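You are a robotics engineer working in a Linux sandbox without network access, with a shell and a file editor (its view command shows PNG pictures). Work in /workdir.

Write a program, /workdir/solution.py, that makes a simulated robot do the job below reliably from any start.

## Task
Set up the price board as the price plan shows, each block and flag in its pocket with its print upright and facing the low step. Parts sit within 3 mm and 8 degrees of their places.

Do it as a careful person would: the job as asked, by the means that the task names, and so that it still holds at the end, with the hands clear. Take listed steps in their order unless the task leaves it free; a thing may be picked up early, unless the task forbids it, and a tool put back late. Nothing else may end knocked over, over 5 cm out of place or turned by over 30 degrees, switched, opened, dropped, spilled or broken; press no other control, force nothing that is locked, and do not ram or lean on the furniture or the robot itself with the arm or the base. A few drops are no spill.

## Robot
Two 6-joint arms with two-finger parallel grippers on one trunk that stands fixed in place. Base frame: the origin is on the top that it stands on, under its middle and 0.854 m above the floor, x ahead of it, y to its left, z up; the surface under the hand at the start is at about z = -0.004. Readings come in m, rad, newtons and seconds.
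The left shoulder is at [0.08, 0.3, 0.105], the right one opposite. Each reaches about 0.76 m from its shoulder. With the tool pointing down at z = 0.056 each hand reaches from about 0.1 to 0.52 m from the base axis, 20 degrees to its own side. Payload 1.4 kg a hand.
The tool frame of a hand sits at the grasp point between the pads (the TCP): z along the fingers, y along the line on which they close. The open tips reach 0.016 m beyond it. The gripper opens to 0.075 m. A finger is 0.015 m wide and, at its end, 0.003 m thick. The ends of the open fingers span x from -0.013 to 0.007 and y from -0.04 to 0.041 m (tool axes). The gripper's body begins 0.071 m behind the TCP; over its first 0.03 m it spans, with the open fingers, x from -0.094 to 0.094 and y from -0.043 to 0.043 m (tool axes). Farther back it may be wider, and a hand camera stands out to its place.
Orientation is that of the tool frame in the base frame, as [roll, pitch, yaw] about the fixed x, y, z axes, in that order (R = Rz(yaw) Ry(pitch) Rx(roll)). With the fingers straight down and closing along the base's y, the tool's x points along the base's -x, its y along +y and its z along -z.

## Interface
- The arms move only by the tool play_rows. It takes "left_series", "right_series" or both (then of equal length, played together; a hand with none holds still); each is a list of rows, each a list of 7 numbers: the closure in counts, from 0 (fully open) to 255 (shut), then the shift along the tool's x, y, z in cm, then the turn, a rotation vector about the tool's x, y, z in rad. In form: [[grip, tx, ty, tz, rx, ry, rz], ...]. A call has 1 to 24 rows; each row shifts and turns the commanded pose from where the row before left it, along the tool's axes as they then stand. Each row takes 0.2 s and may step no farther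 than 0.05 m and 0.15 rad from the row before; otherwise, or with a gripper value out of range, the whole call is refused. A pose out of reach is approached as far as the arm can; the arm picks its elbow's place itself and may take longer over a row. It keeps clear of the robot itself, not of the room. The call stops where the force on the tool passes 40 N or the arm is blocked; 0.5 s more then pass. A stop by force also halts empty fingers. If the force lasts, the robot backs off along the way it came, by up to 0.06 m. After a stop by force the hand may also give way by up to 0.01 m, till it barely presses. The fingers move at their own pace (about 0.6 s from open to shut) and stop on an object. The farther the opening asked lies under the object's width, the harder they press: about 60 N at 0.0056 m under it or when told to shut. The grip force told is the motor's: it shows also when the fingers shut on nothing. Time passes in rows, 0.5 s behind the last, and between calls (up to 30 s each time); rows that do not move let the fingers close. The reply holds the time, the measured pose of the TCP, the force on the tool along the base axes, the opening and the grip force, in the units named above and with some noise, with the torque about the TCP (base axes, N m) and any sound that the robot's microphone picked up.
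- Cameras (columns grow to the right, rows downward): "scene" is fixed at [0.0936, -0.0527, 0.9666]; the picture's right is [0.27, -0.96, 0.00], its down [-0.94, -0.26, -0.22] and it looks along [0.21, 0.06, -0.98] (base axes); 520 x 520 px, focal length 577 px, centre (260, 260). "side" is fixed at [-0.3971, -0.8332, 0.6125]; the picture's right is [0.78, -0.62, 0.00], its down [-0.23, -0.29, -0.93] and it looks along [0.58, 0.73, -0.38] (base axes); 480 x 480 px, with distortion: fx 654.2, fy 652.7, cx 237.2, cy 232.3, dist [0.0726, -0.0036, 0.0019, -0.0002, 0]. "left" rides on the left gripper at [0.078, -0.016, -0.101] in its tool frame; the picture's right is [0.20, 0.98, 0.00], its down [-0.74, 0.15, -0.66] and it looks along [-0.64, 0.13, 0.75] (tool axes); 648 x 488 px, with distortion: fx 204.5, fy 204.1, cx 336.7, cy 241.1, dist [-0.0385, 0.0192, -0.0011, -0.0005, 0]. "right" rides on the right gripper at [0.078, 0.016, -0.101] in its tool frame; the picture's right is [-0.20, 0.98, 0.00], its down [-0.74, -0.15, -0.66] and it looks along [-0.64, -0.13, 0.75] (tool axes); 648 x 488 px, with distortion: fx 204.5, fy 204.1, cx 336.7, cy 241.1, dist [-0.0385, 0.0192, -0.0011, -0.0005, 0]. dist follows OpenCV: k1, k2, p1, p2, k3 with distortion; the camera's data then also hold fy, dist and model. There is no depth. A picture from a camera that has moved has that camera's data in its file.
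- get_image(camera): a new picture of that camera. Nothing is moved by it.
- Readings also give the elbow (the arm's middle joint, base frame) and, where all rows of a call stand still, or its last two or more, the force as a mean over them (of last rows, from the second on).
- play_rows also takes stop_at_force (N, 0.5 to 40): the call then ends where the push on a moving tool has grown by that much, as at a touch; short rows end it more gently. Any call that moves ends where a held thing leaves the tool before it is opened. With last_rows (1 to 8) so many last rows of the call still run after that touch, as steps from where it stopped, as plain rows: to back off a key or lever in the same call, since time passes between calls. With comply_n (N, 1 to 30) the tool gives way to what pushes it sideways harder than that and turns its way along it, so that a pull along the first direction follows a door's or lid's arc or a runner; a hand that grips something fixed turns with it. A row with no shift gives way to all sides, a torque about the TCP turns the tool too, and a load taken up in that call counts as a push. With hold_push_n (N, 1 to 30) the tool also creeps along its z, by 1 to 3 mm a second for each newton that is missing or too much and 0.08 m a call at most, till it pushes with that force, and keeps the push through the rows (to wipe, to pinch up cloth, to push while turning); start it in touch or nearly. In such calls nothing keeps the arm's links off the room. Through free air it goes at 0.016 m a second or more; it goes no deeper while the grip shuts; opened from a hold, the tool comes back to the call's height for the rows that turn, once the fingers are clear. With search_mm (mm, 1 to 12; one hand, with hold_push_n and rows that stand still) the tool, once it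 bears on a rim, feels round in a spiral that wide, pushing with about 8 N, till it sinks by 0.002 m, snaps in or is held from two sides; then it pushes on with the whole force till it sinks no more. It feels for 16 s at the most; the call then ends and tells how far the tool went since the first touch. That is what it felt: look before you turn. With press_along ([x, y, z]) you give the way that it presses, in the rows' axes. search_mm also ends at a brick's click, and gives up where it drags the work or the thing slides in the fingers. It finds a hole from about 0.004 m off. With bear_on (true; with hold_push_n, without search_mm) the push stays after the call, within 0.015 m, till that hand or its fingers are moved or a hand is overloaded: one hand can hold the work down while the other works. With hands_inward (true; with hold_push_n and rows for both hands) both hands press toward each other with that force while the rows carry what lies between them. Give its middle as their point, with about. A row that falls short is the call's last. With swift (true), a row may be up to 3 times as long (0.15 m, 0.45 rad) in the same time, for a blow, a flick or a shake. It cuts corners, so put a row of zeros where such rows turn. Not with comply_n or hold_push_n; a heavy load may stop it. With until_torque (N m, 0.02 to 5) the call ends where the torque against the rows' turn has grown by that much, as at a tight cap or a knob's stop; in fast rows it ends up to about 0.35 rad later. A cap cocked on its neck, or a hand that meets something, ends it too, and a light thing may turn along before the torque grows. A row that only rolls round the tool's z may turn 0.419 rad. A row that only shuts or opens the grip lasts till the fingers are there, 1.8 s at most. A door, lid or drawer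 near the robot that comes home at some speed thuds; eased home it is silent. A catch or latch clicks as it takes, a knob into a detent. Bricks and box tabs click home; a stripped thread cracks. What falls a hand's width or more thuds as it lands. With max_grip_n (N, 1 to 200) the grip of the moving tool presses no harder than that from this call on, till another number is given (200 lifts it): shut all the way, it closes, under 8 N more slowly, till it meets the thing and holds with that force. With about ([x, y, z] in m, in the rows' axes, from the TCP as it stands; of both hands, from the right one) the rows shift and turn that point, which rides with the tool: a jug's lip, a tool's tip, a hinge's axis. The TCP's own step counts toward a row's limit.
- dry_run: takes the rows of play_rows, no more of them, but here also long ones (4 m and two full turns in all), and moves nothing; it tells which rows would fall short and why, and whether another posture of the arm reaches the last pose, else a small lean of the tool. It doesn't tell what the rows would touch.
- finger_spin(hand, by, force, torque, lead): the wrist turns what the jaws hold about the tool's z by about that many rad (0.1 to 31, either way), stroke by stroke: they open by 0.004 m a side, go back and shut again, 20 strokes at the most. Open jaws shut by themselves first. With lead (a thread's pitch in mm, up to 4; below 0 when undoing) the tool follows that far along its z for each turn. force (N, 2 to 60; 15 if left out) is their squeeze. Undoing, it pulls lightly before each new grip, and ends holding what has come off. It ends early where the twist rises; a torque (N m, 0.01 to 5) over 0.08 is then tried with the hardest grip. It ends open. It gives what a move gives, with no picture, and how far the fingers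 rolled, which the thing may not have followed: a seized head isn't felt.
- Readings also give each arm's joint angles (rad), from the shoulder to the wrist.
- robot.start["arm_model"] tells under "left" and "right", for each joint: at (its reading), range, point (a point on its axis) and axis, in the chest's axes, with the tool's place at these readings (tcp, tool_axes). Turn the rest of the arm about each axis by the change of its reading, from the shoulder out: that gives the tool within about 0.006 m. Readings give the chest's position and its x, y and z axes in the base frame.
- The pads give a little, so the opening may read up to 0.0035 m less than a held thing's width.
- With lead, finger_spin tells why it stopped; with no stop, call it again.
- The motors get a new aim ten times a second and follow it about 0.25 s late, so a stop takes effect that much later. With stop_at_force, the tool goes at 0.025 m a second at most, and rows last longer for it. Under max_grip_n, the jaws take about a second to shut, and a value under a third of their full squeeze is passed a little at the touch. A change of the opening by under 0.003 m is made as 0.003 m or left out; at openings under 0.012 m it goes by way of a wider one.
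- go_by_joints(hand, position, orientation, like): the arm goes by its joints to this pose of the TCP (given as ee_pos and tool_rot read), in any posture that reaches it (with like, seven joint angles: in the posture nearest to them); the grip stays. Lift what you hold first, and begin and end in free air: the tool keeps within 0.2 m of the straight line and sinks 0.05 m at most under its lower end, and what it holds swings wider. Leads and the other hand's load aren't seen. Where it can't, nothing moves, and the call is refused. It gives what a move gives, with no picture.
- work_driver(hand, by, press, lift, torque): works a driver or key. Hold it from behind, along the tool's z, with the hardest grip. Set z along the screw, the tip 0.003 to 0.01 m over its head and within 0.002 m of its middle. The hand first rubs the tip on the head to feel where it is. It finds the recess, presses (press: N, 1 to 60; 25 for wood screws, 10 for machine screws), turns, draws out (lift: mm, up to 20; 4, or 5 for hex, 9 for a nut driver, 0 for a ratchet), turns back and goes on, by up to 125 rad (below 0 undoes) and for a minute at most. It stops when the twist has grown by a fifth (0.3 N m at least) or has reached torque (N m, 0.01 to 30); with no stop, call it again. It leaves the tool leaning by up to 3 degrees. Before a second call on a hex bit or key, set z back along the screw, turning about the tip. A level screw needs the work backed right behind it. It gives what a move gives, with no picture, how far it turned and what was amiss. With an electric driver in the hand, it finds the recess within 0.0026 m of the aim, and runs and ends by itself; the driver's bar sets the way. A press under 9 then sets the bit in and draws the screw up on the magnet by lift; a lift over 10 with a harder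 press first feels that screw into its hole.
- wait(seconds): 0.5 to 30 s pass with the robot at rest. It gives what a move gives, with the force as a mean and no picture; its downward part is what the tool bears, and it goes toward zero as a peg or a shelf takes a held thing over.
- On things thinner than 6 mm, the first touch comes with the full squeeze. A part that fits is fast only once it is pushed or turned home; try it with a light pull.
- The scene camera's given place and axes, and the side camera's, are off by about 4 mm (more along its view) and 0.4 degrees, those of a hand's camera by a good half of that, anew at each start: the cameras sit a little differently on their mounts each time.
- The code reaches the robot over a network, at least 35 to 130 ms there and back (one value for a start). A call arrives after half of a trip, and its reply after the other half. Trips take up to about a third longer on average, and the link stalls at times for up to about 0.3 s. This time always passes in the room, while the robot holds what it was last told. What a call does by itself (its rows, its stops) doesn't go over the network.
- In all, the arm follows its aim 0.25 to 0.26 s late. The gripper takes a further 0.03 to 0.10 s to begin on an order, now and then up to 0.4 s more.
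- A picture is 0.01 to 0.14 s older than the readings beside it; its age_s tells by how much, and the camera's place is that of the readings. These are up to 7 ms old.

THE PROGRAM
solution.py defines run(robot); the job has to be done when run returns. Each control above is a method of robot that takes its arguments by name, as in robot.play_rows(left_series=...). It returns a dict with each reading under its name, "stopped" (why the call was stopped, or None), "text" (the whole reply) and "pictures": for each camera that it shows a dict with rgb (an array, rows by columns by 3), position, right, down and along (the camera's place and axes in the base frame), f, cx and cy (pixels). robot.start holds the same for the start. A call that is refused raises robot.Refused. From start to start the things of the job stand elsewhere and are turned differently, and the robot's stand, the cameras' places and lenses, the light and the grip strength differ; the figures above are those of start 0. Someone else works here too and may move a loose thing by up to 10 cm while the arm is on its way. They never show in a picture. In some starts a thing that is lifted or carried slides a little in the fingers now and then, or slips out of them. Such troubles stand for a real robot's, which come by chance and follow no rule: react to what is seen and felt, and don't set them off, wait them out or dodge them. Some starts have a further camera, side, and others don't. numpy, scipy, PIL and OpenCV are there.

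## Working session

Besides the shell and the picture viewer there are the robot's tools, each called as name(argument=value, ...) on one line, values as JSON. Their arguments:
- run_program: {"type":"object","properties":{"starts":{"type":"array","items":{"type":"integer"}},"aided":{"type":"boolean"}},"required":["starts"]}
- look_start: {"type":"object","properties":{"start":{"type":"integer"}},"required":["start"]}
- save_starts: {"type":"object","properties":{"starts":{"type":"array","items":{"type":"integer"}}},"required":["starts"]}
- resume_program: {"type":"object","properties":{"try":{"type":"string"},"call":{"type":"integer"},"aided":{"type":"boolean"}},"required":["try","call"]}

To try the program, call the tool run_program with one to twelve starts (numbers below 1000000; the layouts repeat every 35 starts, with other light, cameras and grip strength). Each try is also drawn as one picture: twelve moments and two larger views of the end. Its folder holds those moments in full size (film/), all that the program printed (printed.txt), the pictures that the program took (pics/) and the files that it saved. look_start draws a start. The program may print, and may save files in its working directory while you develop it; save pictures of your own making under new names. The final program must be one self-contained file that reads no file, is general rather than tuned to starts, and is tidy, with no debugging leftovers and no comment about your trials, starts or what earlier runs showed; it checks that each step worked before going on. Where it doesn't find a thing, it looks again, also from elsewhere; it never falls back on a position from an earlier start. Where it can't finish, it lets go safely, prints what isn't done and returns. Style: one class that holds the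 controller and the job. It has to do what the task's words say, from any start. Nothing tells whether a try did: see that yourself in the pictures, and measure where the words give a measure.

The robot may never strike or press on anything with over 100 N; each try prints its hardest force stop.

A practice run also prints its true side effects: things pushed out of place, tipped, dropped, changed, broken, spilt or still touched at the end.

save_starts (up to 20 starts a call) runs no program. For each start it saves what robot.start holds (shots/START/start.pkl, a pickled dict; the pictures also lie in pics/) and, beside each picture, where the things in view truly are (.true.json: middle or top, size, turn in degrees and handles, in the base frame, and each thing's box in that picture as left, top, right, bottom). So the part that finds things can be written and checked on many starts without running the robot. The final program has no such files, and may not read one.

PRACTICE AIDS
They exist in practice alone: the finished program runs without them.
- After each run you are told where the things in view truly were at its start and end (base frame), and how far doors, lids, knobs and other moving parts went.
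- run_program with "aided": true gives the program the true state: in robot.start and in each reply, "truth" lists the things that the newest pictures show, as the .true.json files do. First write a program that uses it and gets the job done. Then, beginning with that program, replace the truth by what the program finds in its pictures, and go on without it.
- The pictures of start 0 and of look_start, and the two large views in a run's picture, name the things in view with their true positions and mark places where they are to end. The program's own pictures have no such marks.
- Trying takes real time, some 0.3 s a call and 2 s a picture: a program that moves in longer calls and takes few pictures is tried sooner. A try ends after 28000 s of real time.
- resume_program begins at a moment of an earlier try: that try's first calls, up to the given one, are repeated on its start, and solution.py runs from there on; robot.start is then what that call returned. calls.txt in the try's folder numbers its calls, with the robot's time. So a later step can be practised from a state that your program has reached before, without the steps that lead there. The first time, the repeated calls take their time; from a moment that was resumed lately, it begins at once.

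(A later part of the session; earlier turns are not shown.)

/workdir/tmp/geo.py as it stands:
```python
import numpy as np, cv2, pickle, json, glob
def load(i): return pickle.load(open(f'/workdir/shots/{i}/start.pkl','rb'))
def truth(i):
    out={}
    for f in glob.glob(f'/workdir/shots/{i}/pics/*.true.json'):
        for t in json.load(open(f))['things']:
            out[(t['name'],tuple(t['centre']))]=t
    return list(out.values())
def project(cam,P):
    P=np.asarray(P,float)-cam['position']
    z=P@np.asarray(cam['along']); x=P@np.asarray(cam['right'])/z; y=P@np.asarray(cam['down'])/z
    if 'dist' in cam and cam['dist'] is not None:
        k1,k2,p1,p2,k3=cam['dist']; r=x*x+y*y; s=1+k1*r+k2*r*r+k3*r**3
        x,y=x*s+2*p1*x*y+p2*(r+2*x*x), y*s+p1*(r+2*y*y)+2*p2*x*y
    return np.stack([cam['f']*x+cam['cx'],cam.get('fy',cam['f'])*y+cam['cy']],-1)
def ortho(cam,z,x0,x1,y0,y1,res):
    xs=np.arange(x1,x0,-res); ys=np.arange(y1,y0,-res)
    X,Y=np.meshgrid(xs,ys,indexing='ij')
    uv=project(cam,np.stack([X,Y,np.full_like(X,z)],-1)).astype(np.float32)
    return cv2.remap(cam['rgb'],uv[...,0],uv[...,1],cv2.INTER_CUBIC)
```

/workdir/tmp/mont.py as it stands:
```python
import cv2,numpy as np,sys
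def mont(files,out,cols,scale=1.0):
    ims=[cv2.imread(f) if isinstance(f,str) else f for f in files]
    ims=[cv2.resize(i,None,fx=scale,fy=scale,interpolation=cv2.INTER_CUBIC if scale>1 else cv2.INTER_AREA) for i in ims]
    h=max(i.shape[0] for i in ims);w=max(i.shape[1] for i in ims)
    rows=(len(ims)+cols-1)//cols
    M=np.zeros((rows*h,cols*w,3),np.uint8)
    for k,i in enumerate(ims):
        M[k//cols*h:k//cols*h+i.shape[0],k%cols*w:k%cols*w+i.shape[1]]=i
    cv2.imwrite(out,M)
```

View /workdir/tmp/m0.png

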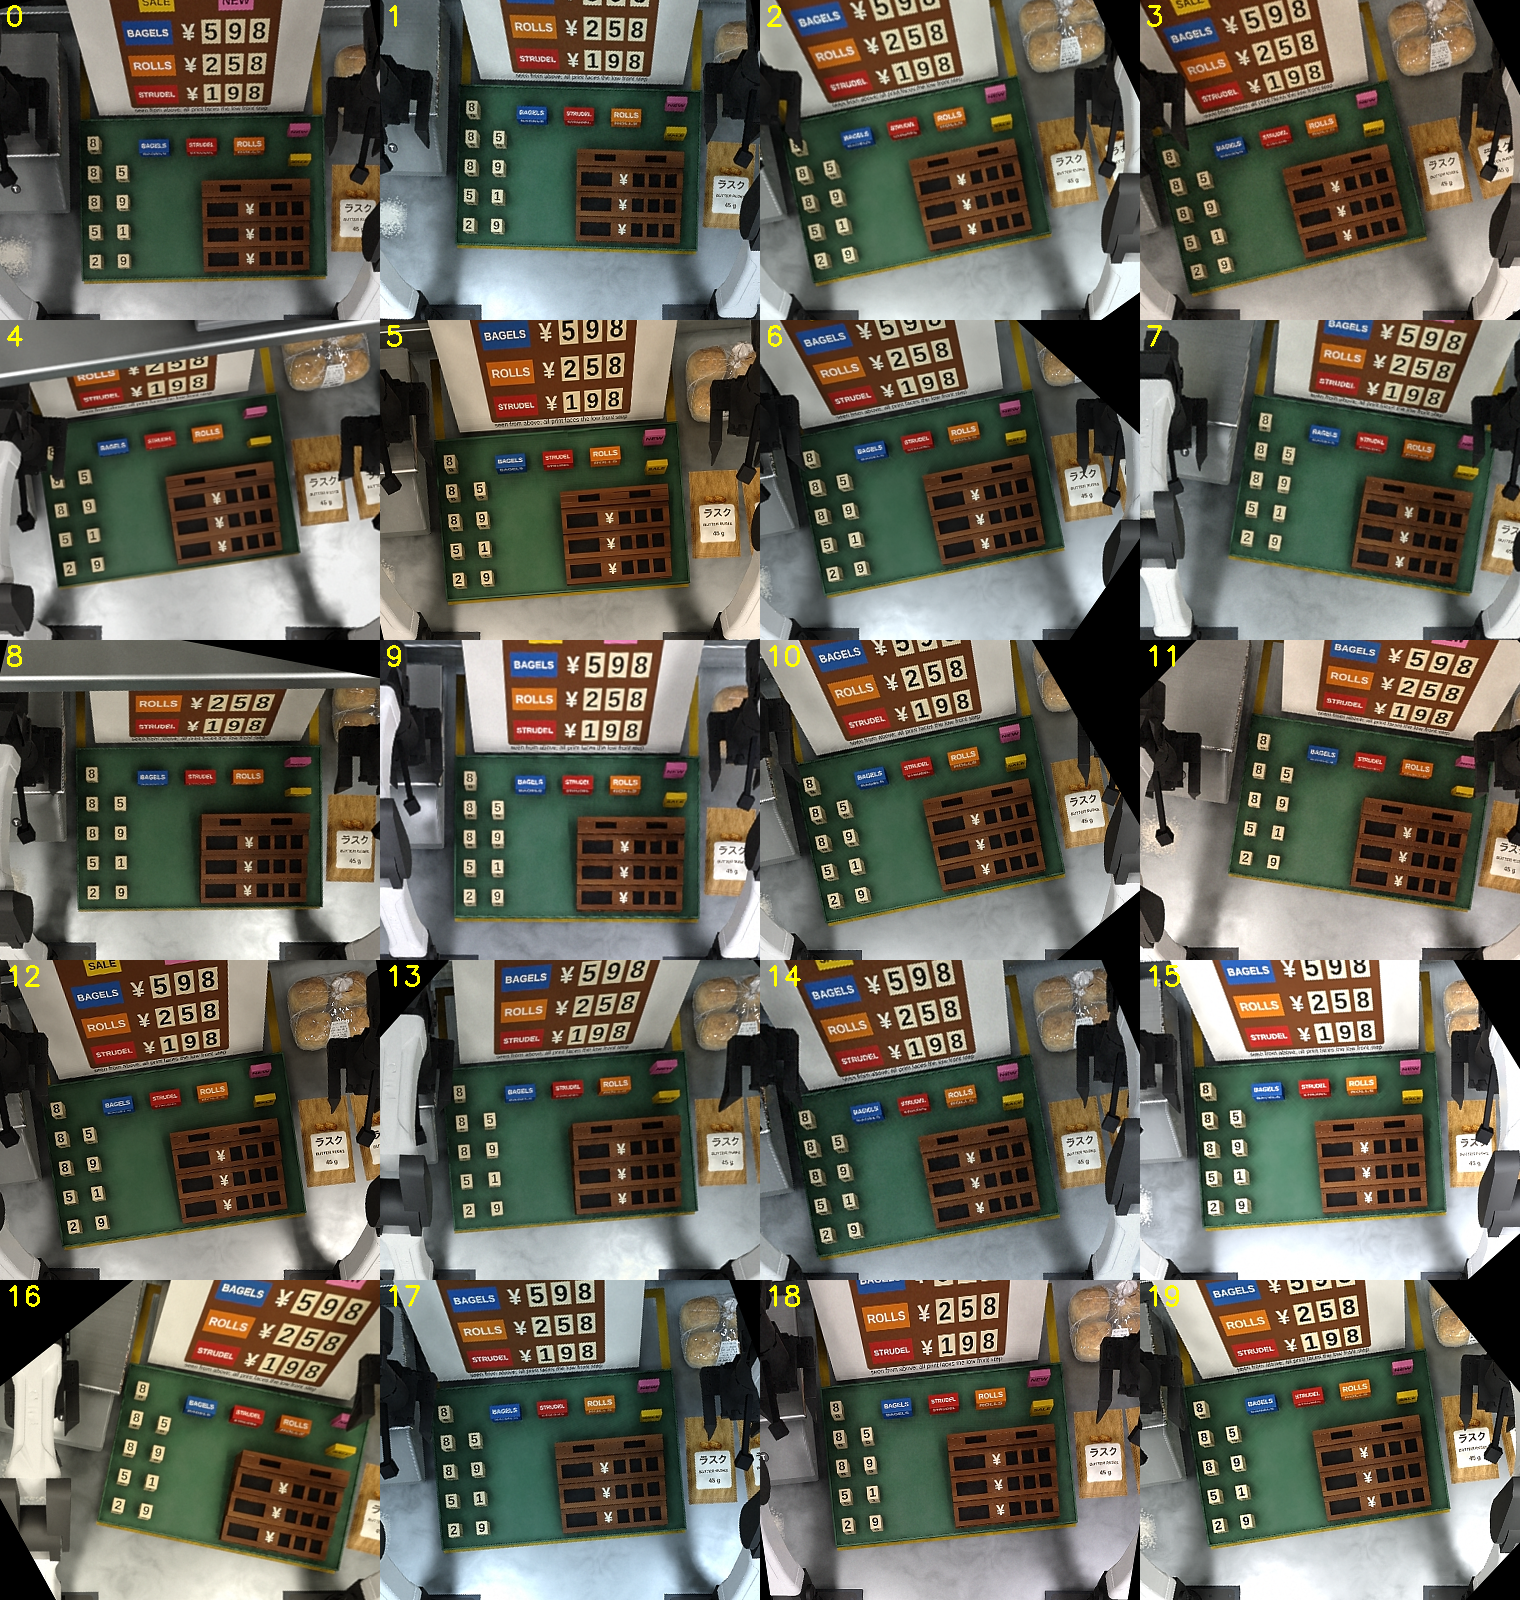

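View /workdir/tmp/m1.png

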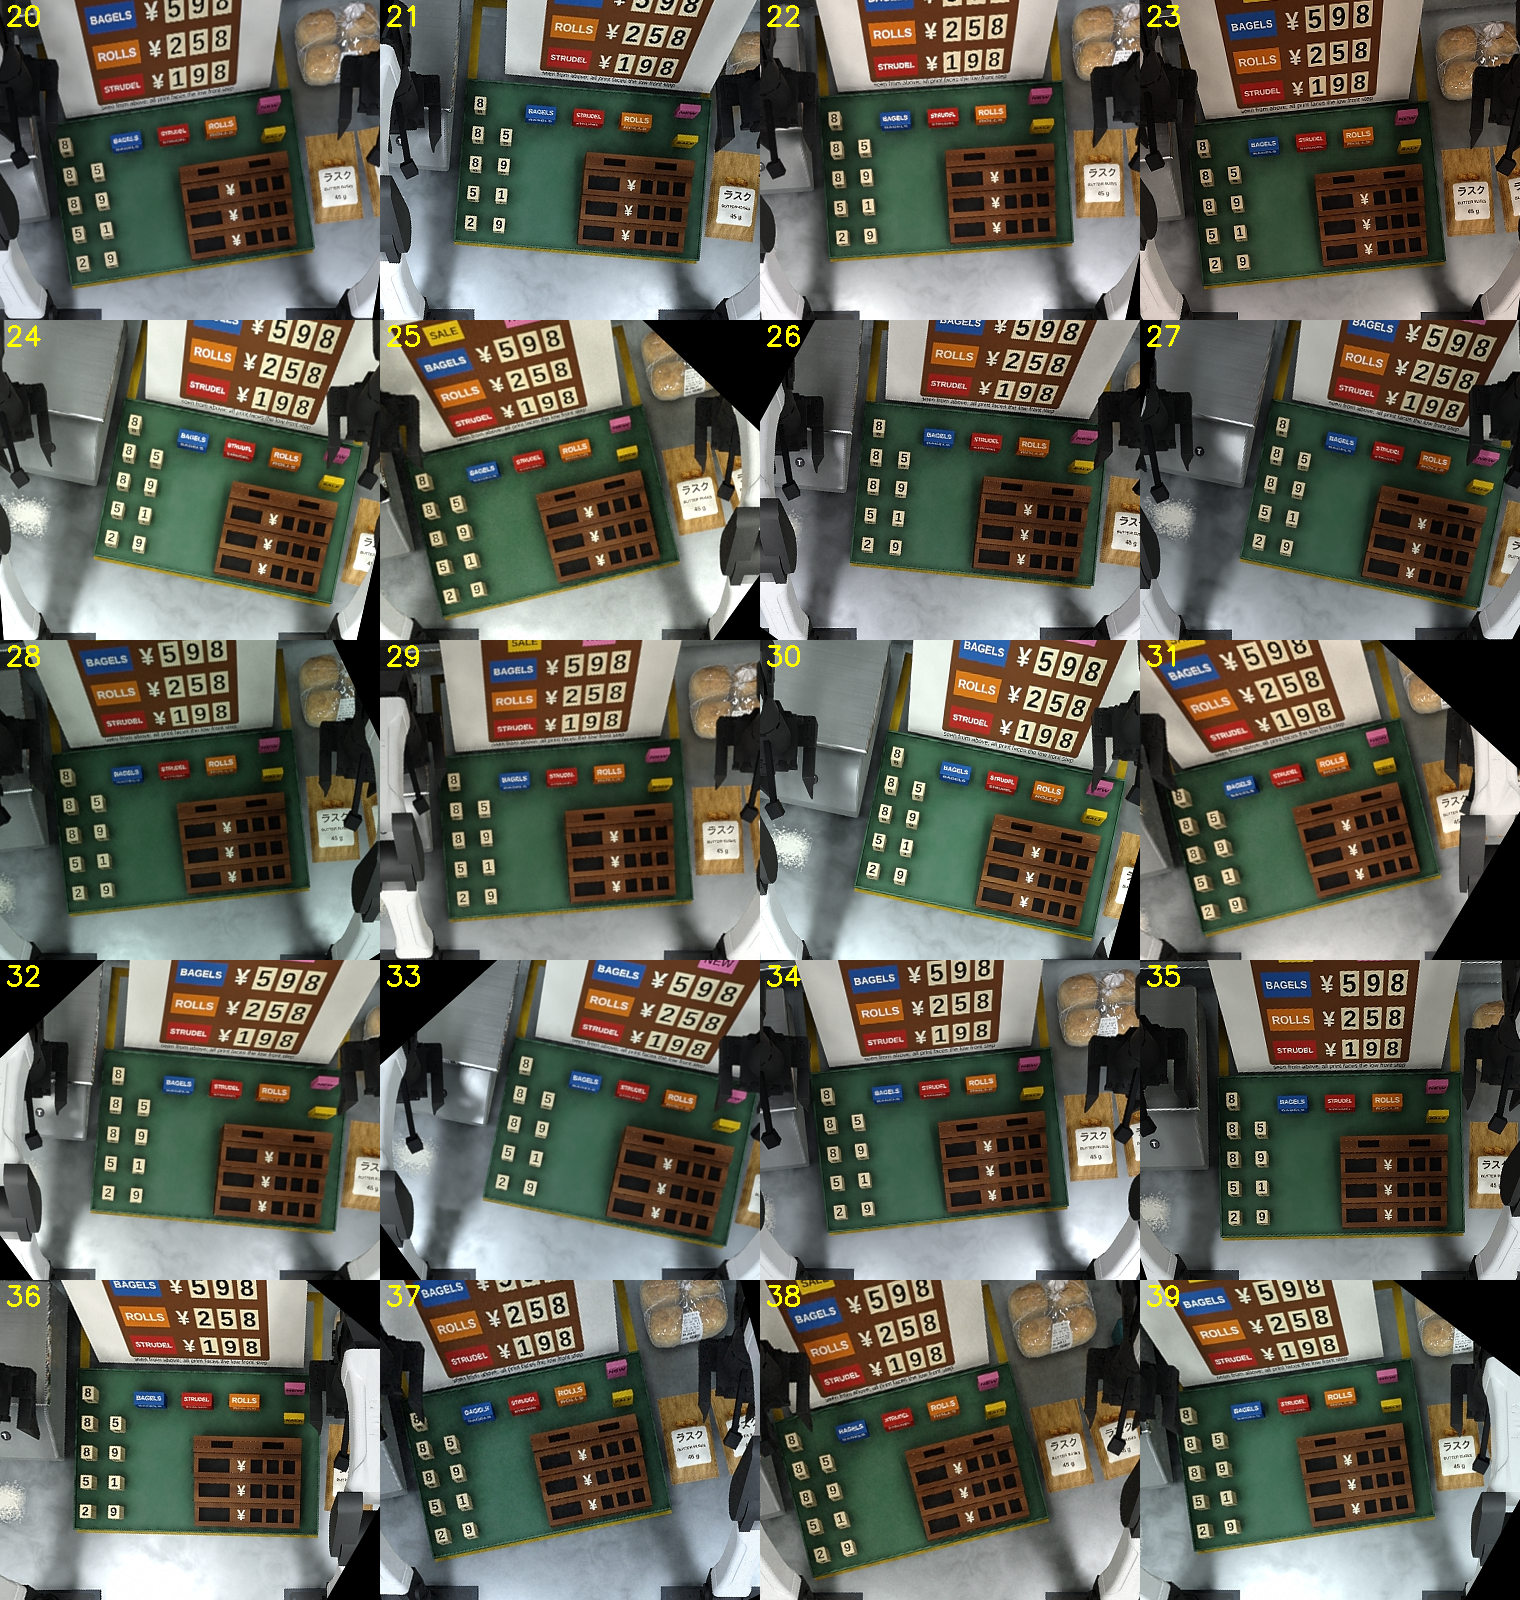

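```bash
cd /workdir; python3 -c "
import sys;sys.path.insert(0,'tmp')
from mont import *
from geo import *
np.set_printoptions(precision=1,suppress=True,linewidth=200)
for i in [16,24,27,30,33]:
    T=truth(i)
    b=[t for t in T if t['name']=='price board'][0]
    print(b)
for i in [0,1,2,3,16,24,27,30,33]:
    T=truth(i)
    P=sorted([t for t in T if 'block' in t['name'] or 'flag' in t['name'] or 'board' in t['name']],key=lambda t:t['name'])
    g=lambda n:np.array([t for t in T if n in t['name']][0]['centre'])
    o=g('bagels'); a=np.radians([t for t in T if 'bagels' in t['name']][0]['yaw']); u=np.array([np.cos(a),np.sin(a)]); v=np.array([-u[1],u[0]])
    print(i,[(t['name'][:3],round(1000*(np.array(t['centre'])-o)[:2]@u),round(1000*(np.array(t['centre'])-o)[:2]@v),t['yaw']) for t in P if 'number' not in t['name']], [t for t in T if t['name']=='shop scale'][0]['centre'])
mont([f'shots/{i}/pics/000_side.png' for i in range(0,6)],'tmp/m0.png',3)
"
```

```text
{'name': 'price board', 'centre': [0.269, -0.176, 0.03], 'size': [0.212, 0.176, 0.042], 'yaw': -102.0, 'tilt': 0, 'foot_top_z': [0.009, 0.051]}
{'name': 'price board', 'centre': [0.286, -0.175, 0.03], 'size': [0.212, 0.176, 0.042], 'yaw': -102.0, 'tilt': 0, 'foot_top_z': [0.009, 0.051]}
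{'name': 'price board', 'centre': [0.27, -0.197, 0.027], 'size': [0.212, 0.176, 0.042], 'yaw': -102.0, 'tilt': 0, 'foot_top_z': [0.006, 0.048]}
{'name': 'price board', 'centre': [0.273, -0.174, 0.025], 'size': [0.212, 0.176, 0.042], 'yaw': -102.0, 'tilt': 0, 'foot_top_z': [0.004, 0.046]}
{'name': 'price board', 'centre': [0.273, -0.193, 0.031], 'size': [0.212, 0.176, 0.042], 'yaw': -101.0, 'tilt': 0, 'foot_top_z': [0.01, 0.052]}
0 [('bag', 0, 0, -89.0), ('new', 290, 30, -89.0), ('rol', 190, 2, -89.0), ('sal', 291, -30, -89.0), ('str', 95, 1, -89.0)] [0.484, 0.401, 0.206]Traceback (most recent call last):
  File "<string>", line 15, in <module>
    print(i,[(t['name'][:3],round(1000*(np.array(t['centre'])-o)[:2]@u),round(1000*(np.array(t['centre'])-o)[:2]@v),t['yaw']) for t in P if 'number' not in t['name']], [t for t in T if t['name']=='shop scale'][0]['centre'])
                                                                                                                                                                        ~~~~~~~~~~~~~~~~~~~~~~~~~~~~~~~~~~~~~~~~~^^^
IndexError: list index out of range
```

View /workdir/tmp/m0.png

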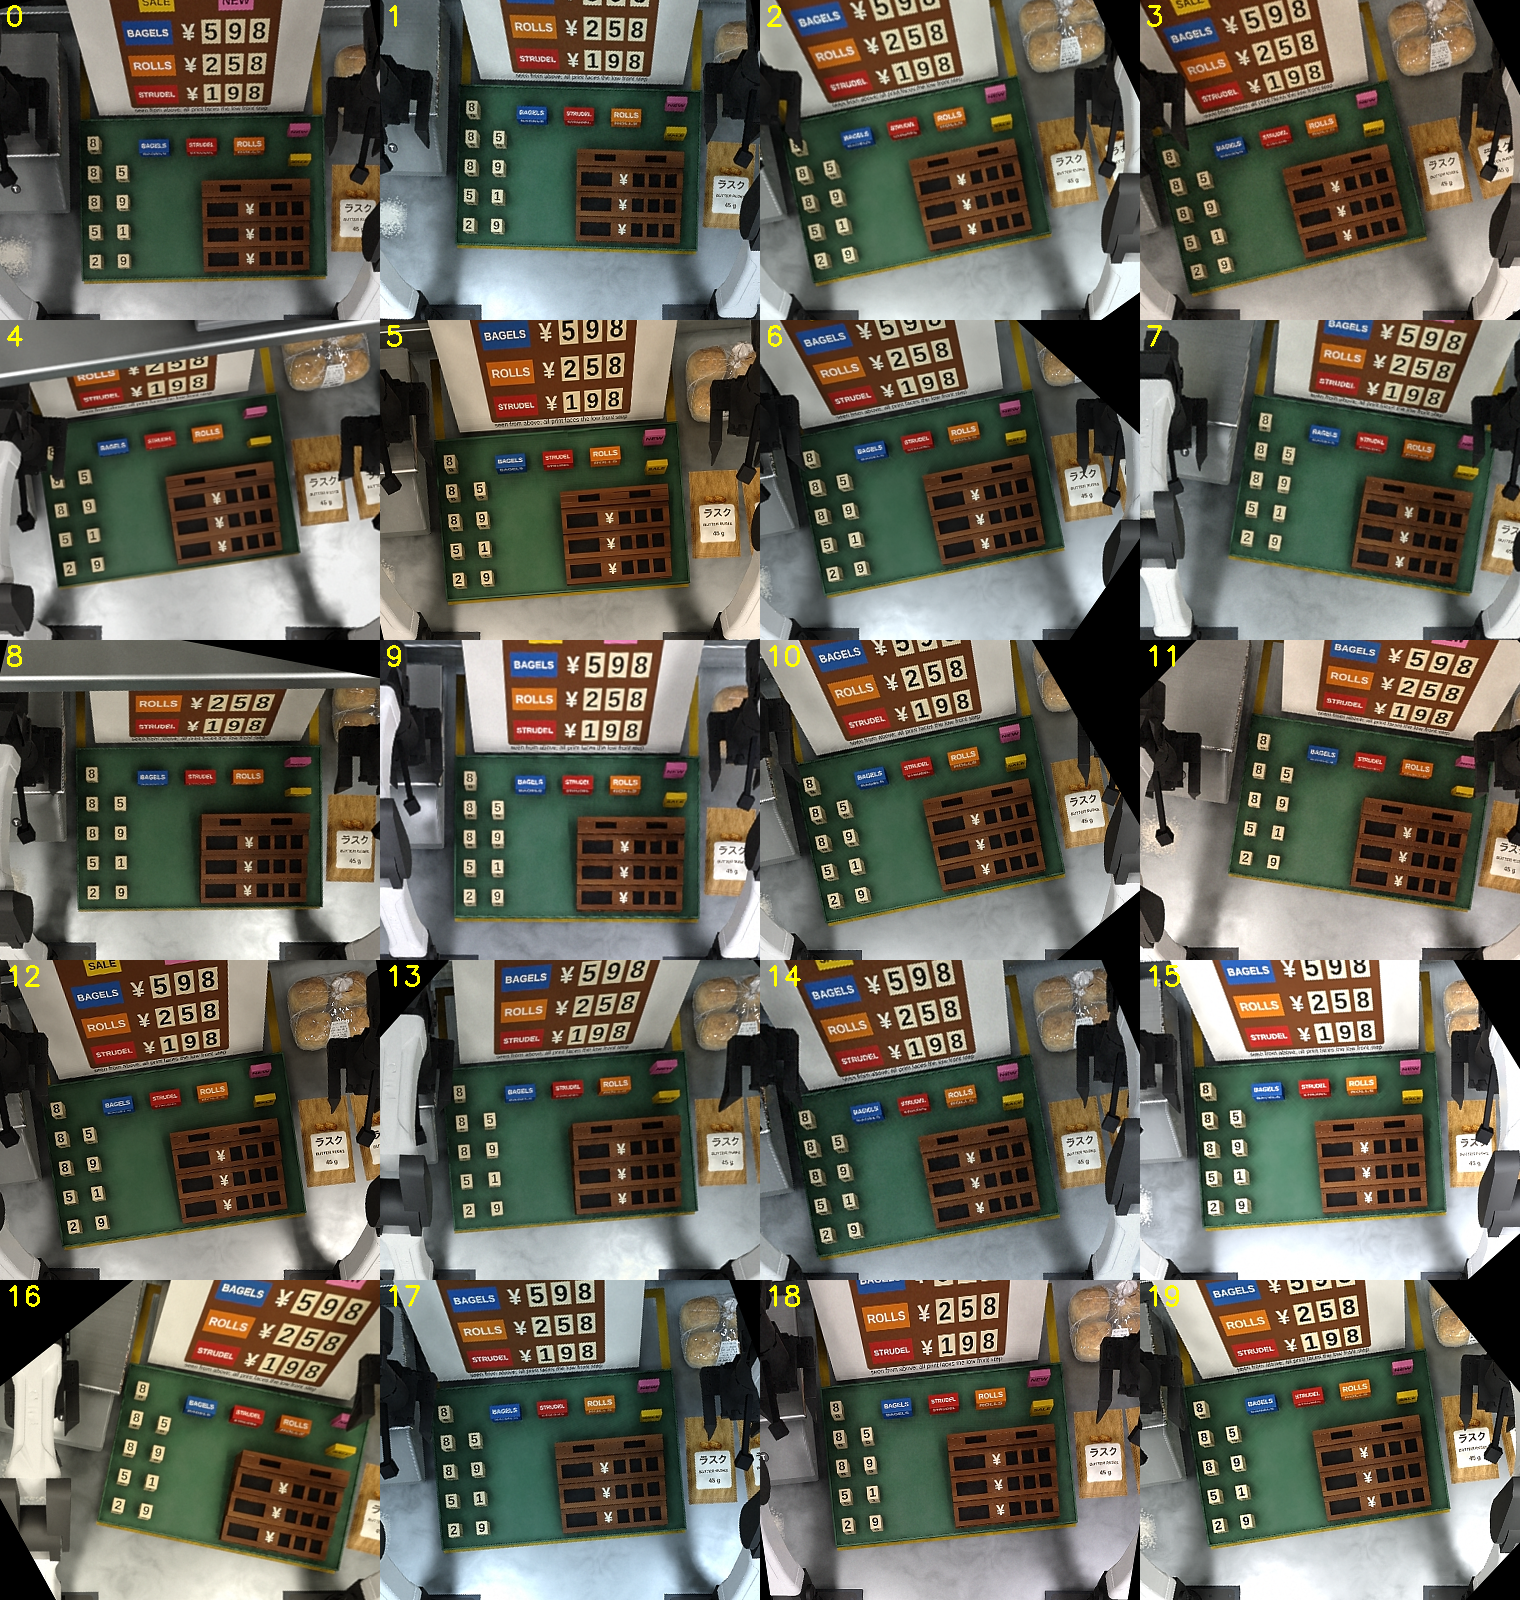

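look_start(start=27)

```text
time_s: 0.0
left_ee_pos: [0.3948, 0.2969, 0.1128]
left_tool_rot: [-3.138, -0.035, -3.141]
left_wrist_force: [0.0, -0.6, 0.4]
left_torque: [-0.03, 0.0, 0.0]
left_gripper_width: 0.075
left_grip_force: 0.1
left_joint angles: [0.007, 0.45, 0.0, 1.326, 1.4, 1.567, 0.007]
left_elbow: [0.195, 0.2991, 0.343]
right_ee_pos: [0.3984, -0.2969, 0.1192]
right_tool_rot: [3.138, -0.028, -3.14]
right_wrist_force: [0.4, 0.0, 0.5]
right_torque: [0.03, 0.01, -0.02]
right_gripper_width: 0.075
right_grip_force: 0.1
right_joint angles: [0.007, 0.459, 0.0, 1.286, 1.424, 1.567, 0.005]
right_elbow: [0.1971, -0.2989, 0.3418]
chest position: [0.0001, -0.0, 0.1052]
chest axes: [[1.0, 0.0, 0.0], [0.0, 1.0, 0.0], [0.0, 0.0, 1.0]]
pictures: runs/003_start27/pics/000_scene.png, runs/003_start27/pics/000_right.png, runs/003_start27/pics/000_left.png, runs/003_start27/pics/000_side.png
```

```bash
cd /workdir; python3 -c "
import sys;sys.path.insert(0,'tmp')
from mont import *
from geo import *
np.set_printoptions(precision=1,suppress=True,linewidth=200)
for i in [0,1,2,3,16,24,27,30,33]:
    T=truth(i)
    P=sorted([t for t in T if 'block' in t['name'] or 'flag' in t['name'] or 'board' in t['name'] or t['name']=='shop scale'],key=lambda t:t['name'])
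    g=lambda n:np.array([t for t in T if n in t['name']][0]['centre'])
    o=g('bagels'); dd=(g('rolls')-o); a=np.arctan2(dd[1],dd[0]); u=np.array([np.cos(a),np.sin(a)]); v=np.array([-u[1],u[0]])
    print(i,[(t['name'][:3],round(1000*(np.array(t['centre'])-o)[:2]@u),round(1000*(np.array(t['centre'])-o)[:2]@v),t['yaw']) for t in P if 'number' not in t['name'] or i==0])
mont(['runs/003_start27/pics/000_scene.png']+[f'shots/{i}/pics/000_side.png' for i in range(0,5)],'tmp/m0.png',3)
"
```

```text
0 [('bag', 0, 0, -89.0), ('new', 290, 27, -89.0), ('num', -65, -168, -89.0), ('num', -65, -109, -89.0), ('num', -121, 8, -89.0), ('num', -121, -227, -89.0), ('num', -121, -168, -89.0), ('num', -121, -50, -89.0), ('num', -65, -50, -89.0), ('num', -65, -227, -89.0), ('num', -121, -109, -89.0), ('rol', 190, 0, -89.0), ('sal', 290, -33, -89.0), ('sho', -325, 57, -89.0), ('str', 95, 0, -89.0)]
1 [('bag', 0, 0, -92.0), ('new', 290, 29, -92.0), ('rol', 190, 0, -92.0), ('sal', 290, -31, -92.0), ('str', 95, 0, -92.0)]
2 [('bag', 0, 0, -78.0), ('new', 290, 28, -78.0), ('rol', 190, 0, -78.0), ('sal', 290, -31, -78.0), ('str', 95, 0, -78.0)]
3 [('bag', 0, 0, -76.0), ('new', 290, 29, -76.0), ('rol', 190, 0, -76.0), ('sal', 290, -31, -76.0), ('str', 95, 0, -76.0)]
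16 [('bag', 0, 0, -102.0), ('new', 291, 27, -102.0), ('pri', 200, -164, -102.0), ('rol', 190, 0, -102.0), ('sal', 290, -32, -102.0), ('str', 95, 0, -102.0)]
24 [('bag', 0, 0, -102.0), ('new', 290, 29, -102.0), ('pri', 200, -164, -102.0), ('rol', 190, 0, -102.0), ('sal', 290, -32, -102.0), ('str', 95, 0, -102.0)]
27 [('bag', 0, 0, -102.0), ('new', 290, 28, -102.0), ('pri', 200, -165, -102.0), ('rol', 190, 0, -102.0), ('sal', 290, -33, -102.0), ('str', 95, 0, -102.0)]
30 [('bag', 0, 0, -102.0), ('new', 290, 28, -102.0), ('pri', 200, -164, -102.0), ('rol', 190, 0, -102.0), ('sal', 291, -32, -102.0), ('str', 95, 0, -102.0)]
33 [('bag', 0, 0, -101.0), ('new', 289, 27, -101.0), ('pri', 199, -164, -101.0), ('rol', 190, 0, -101.0), ('sal', 289, -33, -101.0), ('str', 95, 0, -101.0)]
```

View /workdir/tmp/m0.png

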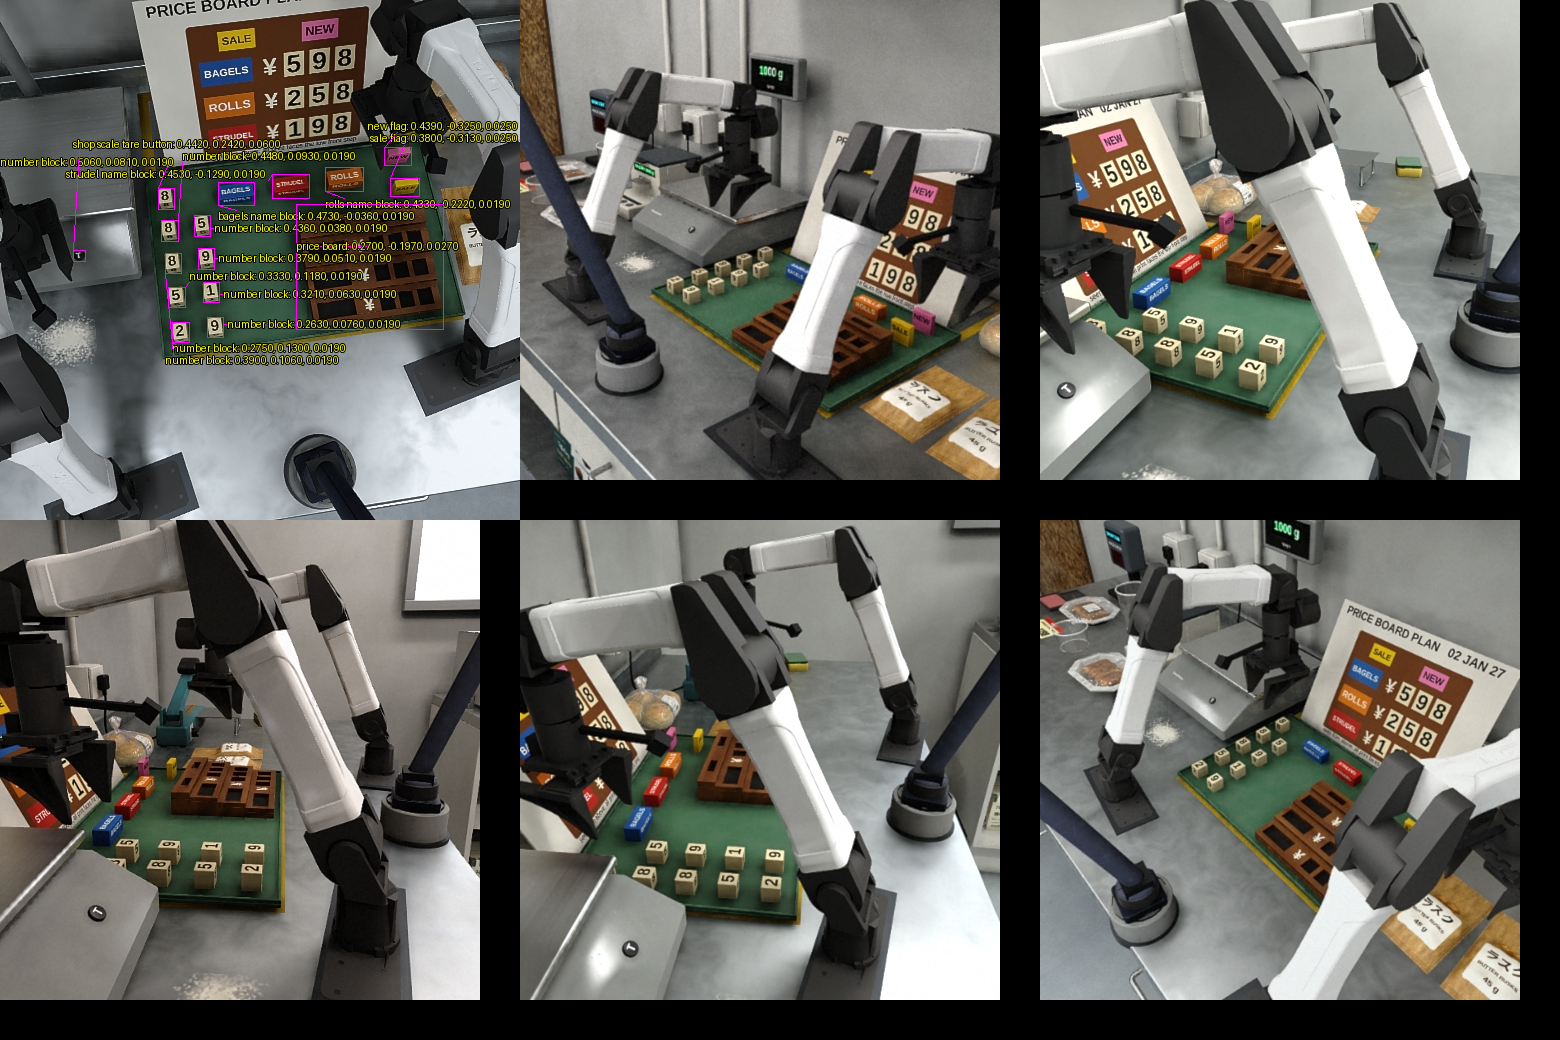

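```bash
cd /workdir; cat > solution.py <<'E'
import numpy as np, pickle, time
from scipy.spatial.transform import Rotation as Rot
def pose(r,h):
    return np.array(r[h+'_ee_pos']), Rot.from_euler('xyz',r[h+'_tool_rot']).as_matrix()
def down(yaw,tilt=0):
    return (Rot.from_euler('z',yaw,degrees=True)*Rot.from_euler('y',180-tilt,degrees=True)).as_matrix()
class X:
    def __init__(s,robot):
        s.robot=robot; s.r=robot.start; s.cmd={h:pose(s.r,h) for h in('left','right')}; s.g={'left':0,'right':0}; s.log=[]
    def move(s,h,p=None,R=None,g=None,step=0.03,tag='',**kw):
        p0,R0=s.cmd[h]
        p=p0 if p is None else np.array(p,float); R=R0 if R is None else R
        if g is not None: s.g[h]=g
        rv=Rot.from_matrix(R0.T@R).as_rotvec()
        n=int(max(1,np.ceil(np.linalg.norm(p-p0)/step),np.ceil(np.linalg.norm(rv)/0.12)))
        rows=[];Rk=R0
        for k in range(n):
            rows.append([s.g[h],*(100*Rk.T@(p-p0)/n),*(rv/n)]); Rk=Rk@Rot.from_rotvec(rv/n).as_matrix()
        t=time.time()
        s.r=s.robot.play_rows(**{h+'_series':[[float(a) for a in r] for r in rows]},**kw)
        s.cmd[h]=(p,R)
        pm,Rm=pose(s.r,h)
        print(tag,h,'t',s.r['time_s'],'cmd',np.round(p,4),'err',np.round(1000*(pm-p),1),np.round(np.degrees(Rot.from_matrix(Rm@R.T).as_rotvec()),1),'F',s.r[h+'_wrist_force'],'w',s.r[h+'_gripper_width'],s.r['stopped'],list(s.r['pictures']),'%.1fs'%(time.time()-t))
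        s.log.append(dict(kind='move',h=h,cmd=(p,R),r={k:v for k,v in s.r.items() if k!='pictures'}))
    def look(s,c):
        t=time.time()
        r=s.robot.get_image(camera=c)
        s.log.append(dict(kind='look',h=c,r=r,last={k:v for k,v in s.r.items() if k!='pictures'}))
        print('look',c,r.get('time_s'),len(r),'%.1fs'%(time.time()-t))
        return r
def run(robot):
    x=X(robot)
    print(robot.start['truth'][:2] if isinstance(robot.start['truth'],list) else robot.start['truth'])
    x.move('right',tag='zero');x.move('right',tag='zero')
    print(x.r['text'])
    x.move('right',[0.33,-0.25,0.18])
    x.move('right',[0.27,-0.14,0.16],down(91)); r=x.look('right'); print(list(r), r['text'])
    for g in (60,120,180,255):
        x.move('right',g=g); x.look('right')
    x.move('right',g=120)
    x.move('right',[0.27,-0.14,0.11]); x.look('right')
    x.move('right',[0.255,-0.14,0.075]); x.look('right'); x.look('side'); x.look('scene')
    for ax in range(3):
        for d in [1]*6+[-1]*8+[1]*2:
            p=x.cmd['right'][0].copy(); p[ax]+=0.001*d
            x.move('right',p,tag='step%d'%ax)
        x.look('right')
    x.move('right',[0.255,-0.06,0.08]); x.look('right')
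    x.move('right',[0.25,0.03,0.08]); x.look('right')
    x.move('right',[0.30,-0.13,0.14],down(0)); x.look('right')
    x.move('right',[0.35,-0.13,0.10],down(45)); x.look('right')
    x.move('right',[0.44,-0.115,0.09],down(91)); x.look('right')
    x.move('right',[0.44,-0.215,0.1],down(91)); x.look('right');x.look('side')
    x.move('right',[0.3,-0.3,0.18],down(45))
    x.move('left',[0.33,0.25,0.18])
    x.move('left',[0.266,0.136,0.14],down(-89),g=120); x.look('left')
    x.move('left',[0.266,0.136,0.075]); x.look('left')
    x.move('left',[0.384,0.139,0.075]); x.look('left')
    x.move('left',[0.441,0.196,0.085]); x.look('left');x.look('side'); x.look('scene')
    pickle.dump(x.log,open('log.pkl','wb'))
E
```

```text
(no output)
```

run_program(starts=[0], aided=true)

```text
start 0: the program ran to its end; ended at 81 s after 96 calls; force stops 0; side effects: none; picture: runs/004_start0/film.png
truly, at the start (base frame, m): strudel name block middle [0.439, -0.02, 0.02], turned -89.0 degrees; number block middle [0.266, 0.136, 0.02], turned -89.0 degrees; number block middle [0.325, 0.137, 0.02], turned -89.0 degrees; number block middle [0.441, 0.196, 0.02], turned -89.0 degrees; rolls name block middle [0.441, -0.115, 0.02], turned -89.0 degrees; number block middle [0.206, 0.19, 0.02], turned -89.0 degrees; number block middle [0.265, 0.192, 0.02], turned -89.0 degrees; number block middle [0.383, 0.195, 0.02], turned -89.0 degrees; bagels name block middle [0.436, 0.075, 0.02], turned -89.0 degrees; number block middle [0.384, 0.139, 0.02], turned -89.0 degrees; number block middle [0.207, 0.134, 0.02], turned -89.0 degrees; number block middle [0.324, 0.193, 0.02], turned -89.0 degrees; sale flag middle [0.411, -0.216, 0.026], turned -89.0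 degrees; new flag middle [0.471, -0.214, 0.026], turned -89.0 degrees; shop scale tare button middle [0.342, 0.338, 0.06], slid to -0.0 (shut 0.0, open 0.002); shop scale middle [0.484, 0.401, 0.206], turned -89.0 degrees
truly, at the end (base frame, m): strudel name block middle [0.439, -0.02, 0.02], turned -89.0 degrees; number block middle [0.266, 0.136, 0.02], turned -89.0 degrees; number block middle [0.325, 0.137, 0.02], turned -89.0 degrees; number block middle [0.441, 0.196, 0.02], turned -89.0 degrees; rolls name block middle [0.441, -0.115, 0.02], turned -89.0 degrees; number block middle [0.206, 0.19, 0.02], turned -89.0 degrees; number block middle [0.265, 0.192, 0.02], turned -89.0 degrees; number block middle [0.383, 0.195, 0.02], turned -89.0 degrees; bagels name block middle [0.436, 0.075, 0.02], turned -89.0 degrees; number block middle [0.384, 0.139, 0.02], turned -89.0 degrees; number block middle [0.207, 0.134, 0.02], turned -89.0 degrees; number block middle [0.324, 0.193, 0.02], turned -89.0 degrees; sale flag middle [0.411, -0.216, 0.026], turned -89.0 degrees; new flag middle [0.471, -0.214, 0.026], turned -89.0 degrees; rusk pouch middle [0.321, -0.338, 0.007], turned -91.0 degrees; shop scale tare button middle [0.342, 0.338, 0.06], slid to -0.0 (shut 0.0, open 0.002)
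truly, parts that move: shop scale tare button slides from 0 (shut) to 2 (open) mm: -0 at the start, -0 to -0 on the way, -0 at the end
 52.3 cmd [ 0.255 -0.14   0.076] err [ 16.  -11.3 -15.5] [ 0.2 -0.2  0.1] F [-0.1, 1.0, 0.6] w 0.0399 None [] 0.7s
step2 right t 53.1 cmd [ 0.255 -0.14   0.075] err [ 15.8 -11.1 -15.7] [ 0.2 -0.3  0.1] F [-0.1, 0.3, 0.7] w 0.0399 None [] 0.7s
step2 right t 54.0 cmd [ 0.255 -0.14   0.074] err [ 15.8 -11.1 -14.6] [ 0.2 -0.3  0.1] F [0.0, 0.4, 0.3] w 0.0399 None [] 0.7s
step2 right t 54.8 cmd [ 0.255 -0.14   0.073] err [ 15.9 -10.9 -14.2] [ 0.3 -0.3  0.1] F [0.5, 0.0, 0.7] w 0.0399 None [] 0.7s
step2 right t 55.6 cmd [ 0.255 -0.14   0.074] err [ 15.9 -10.9 -15.2] [ 0.3 -0.3  0.1] F [0.1, 0.1, -0.1] w 0.0399 None [] 0.7s
step2 right t 56.5 cmd [ 0.255 -0.14   0.075] err [ 15.8 -11.4 -16.1] [ 0.2 -0.3  0.1] F [0.3, 0.7, 0.3] w 0.0399 None [] 0.7s
look right None 5 1.1s
 right t 57.9 cmd [ 0.255 -0.06   0.08 ] err [ 15.4 -11.  -15.3] [ 0.5 -0.2  0.2] F [-0.9, -2.6, -0.8] w 0.0399 None [] 1.1s
look right None 5 0.9s
 right t 59.5 cmd [0.25 0.03 0.08] err [ 14.5 -11.6 -14.9] [ 0.5 -0.   0.2] F [-1.7, -4.9, -1.3] w 0.0399 None [] 1.2s
look right None 5 0.8s
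 right t 63.0 cmd [ 0.3  -0.13  0.14] err [ 17.   -9.8 -16.9] [-0.1 -0.1  0.5] F [1.3, 0.5, -0.4] w 0.0399 None [] 2.8s
look right None 5 0.8s
 right t 65.2 cmd [ 0.35 -0.13  0.1 ] err [ 15.9 -12.2 -14.4] [-0.3  0.  -0.2] F [-1.6, -0.2, -0.6] w 0.0399 None [] 1.6s
look right None 5 0.8s
 right t 67.4 cmd [ 0.44  -0.115  0.09 ] err [ 15.1 -10.3 -14.5] [-0.2 -0.3 -0.1] F [-6.6, -3.0, -1.7] w 0.0399 None [] 1.6s
look right None 5 0.7s
 right t 69.0 cmd [ 0.44  -0.215  0.1  ] err [ 15.6 -11.7 -16.4] [-0.5 -0.1 -0.1] F [6.4, 2.6, 1.1] w 0.0399 None [] 1.2s
look right None 5 0.9s
look side None 5 0.6s
 right t 71.3 cmd [ 0.3  -0.3   0.18] err [ 16.9 -10.2 -15.7] [-0.1  0.   0.4] F [-2.4, 0.6, -2.0] w 0.0399 None [] 1.7s
 left t 72.8 cmd [0.33 0.25 0.18] err [ 7.3  4.1 -7.8] [-0.1  0.1  0. ] F [2.9, -0.3, 1.8] w 0.075 None [] 1.2s
 left t 76.0 cmd [0.266 0.136 0.14 ] err [ 5.9  4.5 -7.3] [ 0.2 -0.3  0.2] F [1.0, -0.3, 2.1] w 0.0399 None [] 2.5s
look left None 5 0.9s
 left t 77.4 cmd [0.266 0.136 0.075] err [ 5.8  4.2 -6.2] [ 0.  -0.5  0.3] F [1.3, -0.6, 0.7] w 0.0399 None [] 1.0s
look left None 5 0.7s
 left t 79.0 cmd [0.384 0.139 0.075] err [ 5.2  4.  -5.6] [ 0.  -0.6 -0.1] F [-1.9, 1.7, -0.2] w 0.0399 None [] 1.1s
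look left None 5 0.7s
 left t 80.4 cmd [0.441 0.196 0.085] err [ 5.8  4.3 -6.1] [ 0.2 -0.7 -0.1] F [-4.2, 0.5, -0.8] w 0.0399 None [] 1.0s
look left None 5 0.7s
look side None 5 0.6s
look scene None 5 0.5s
```

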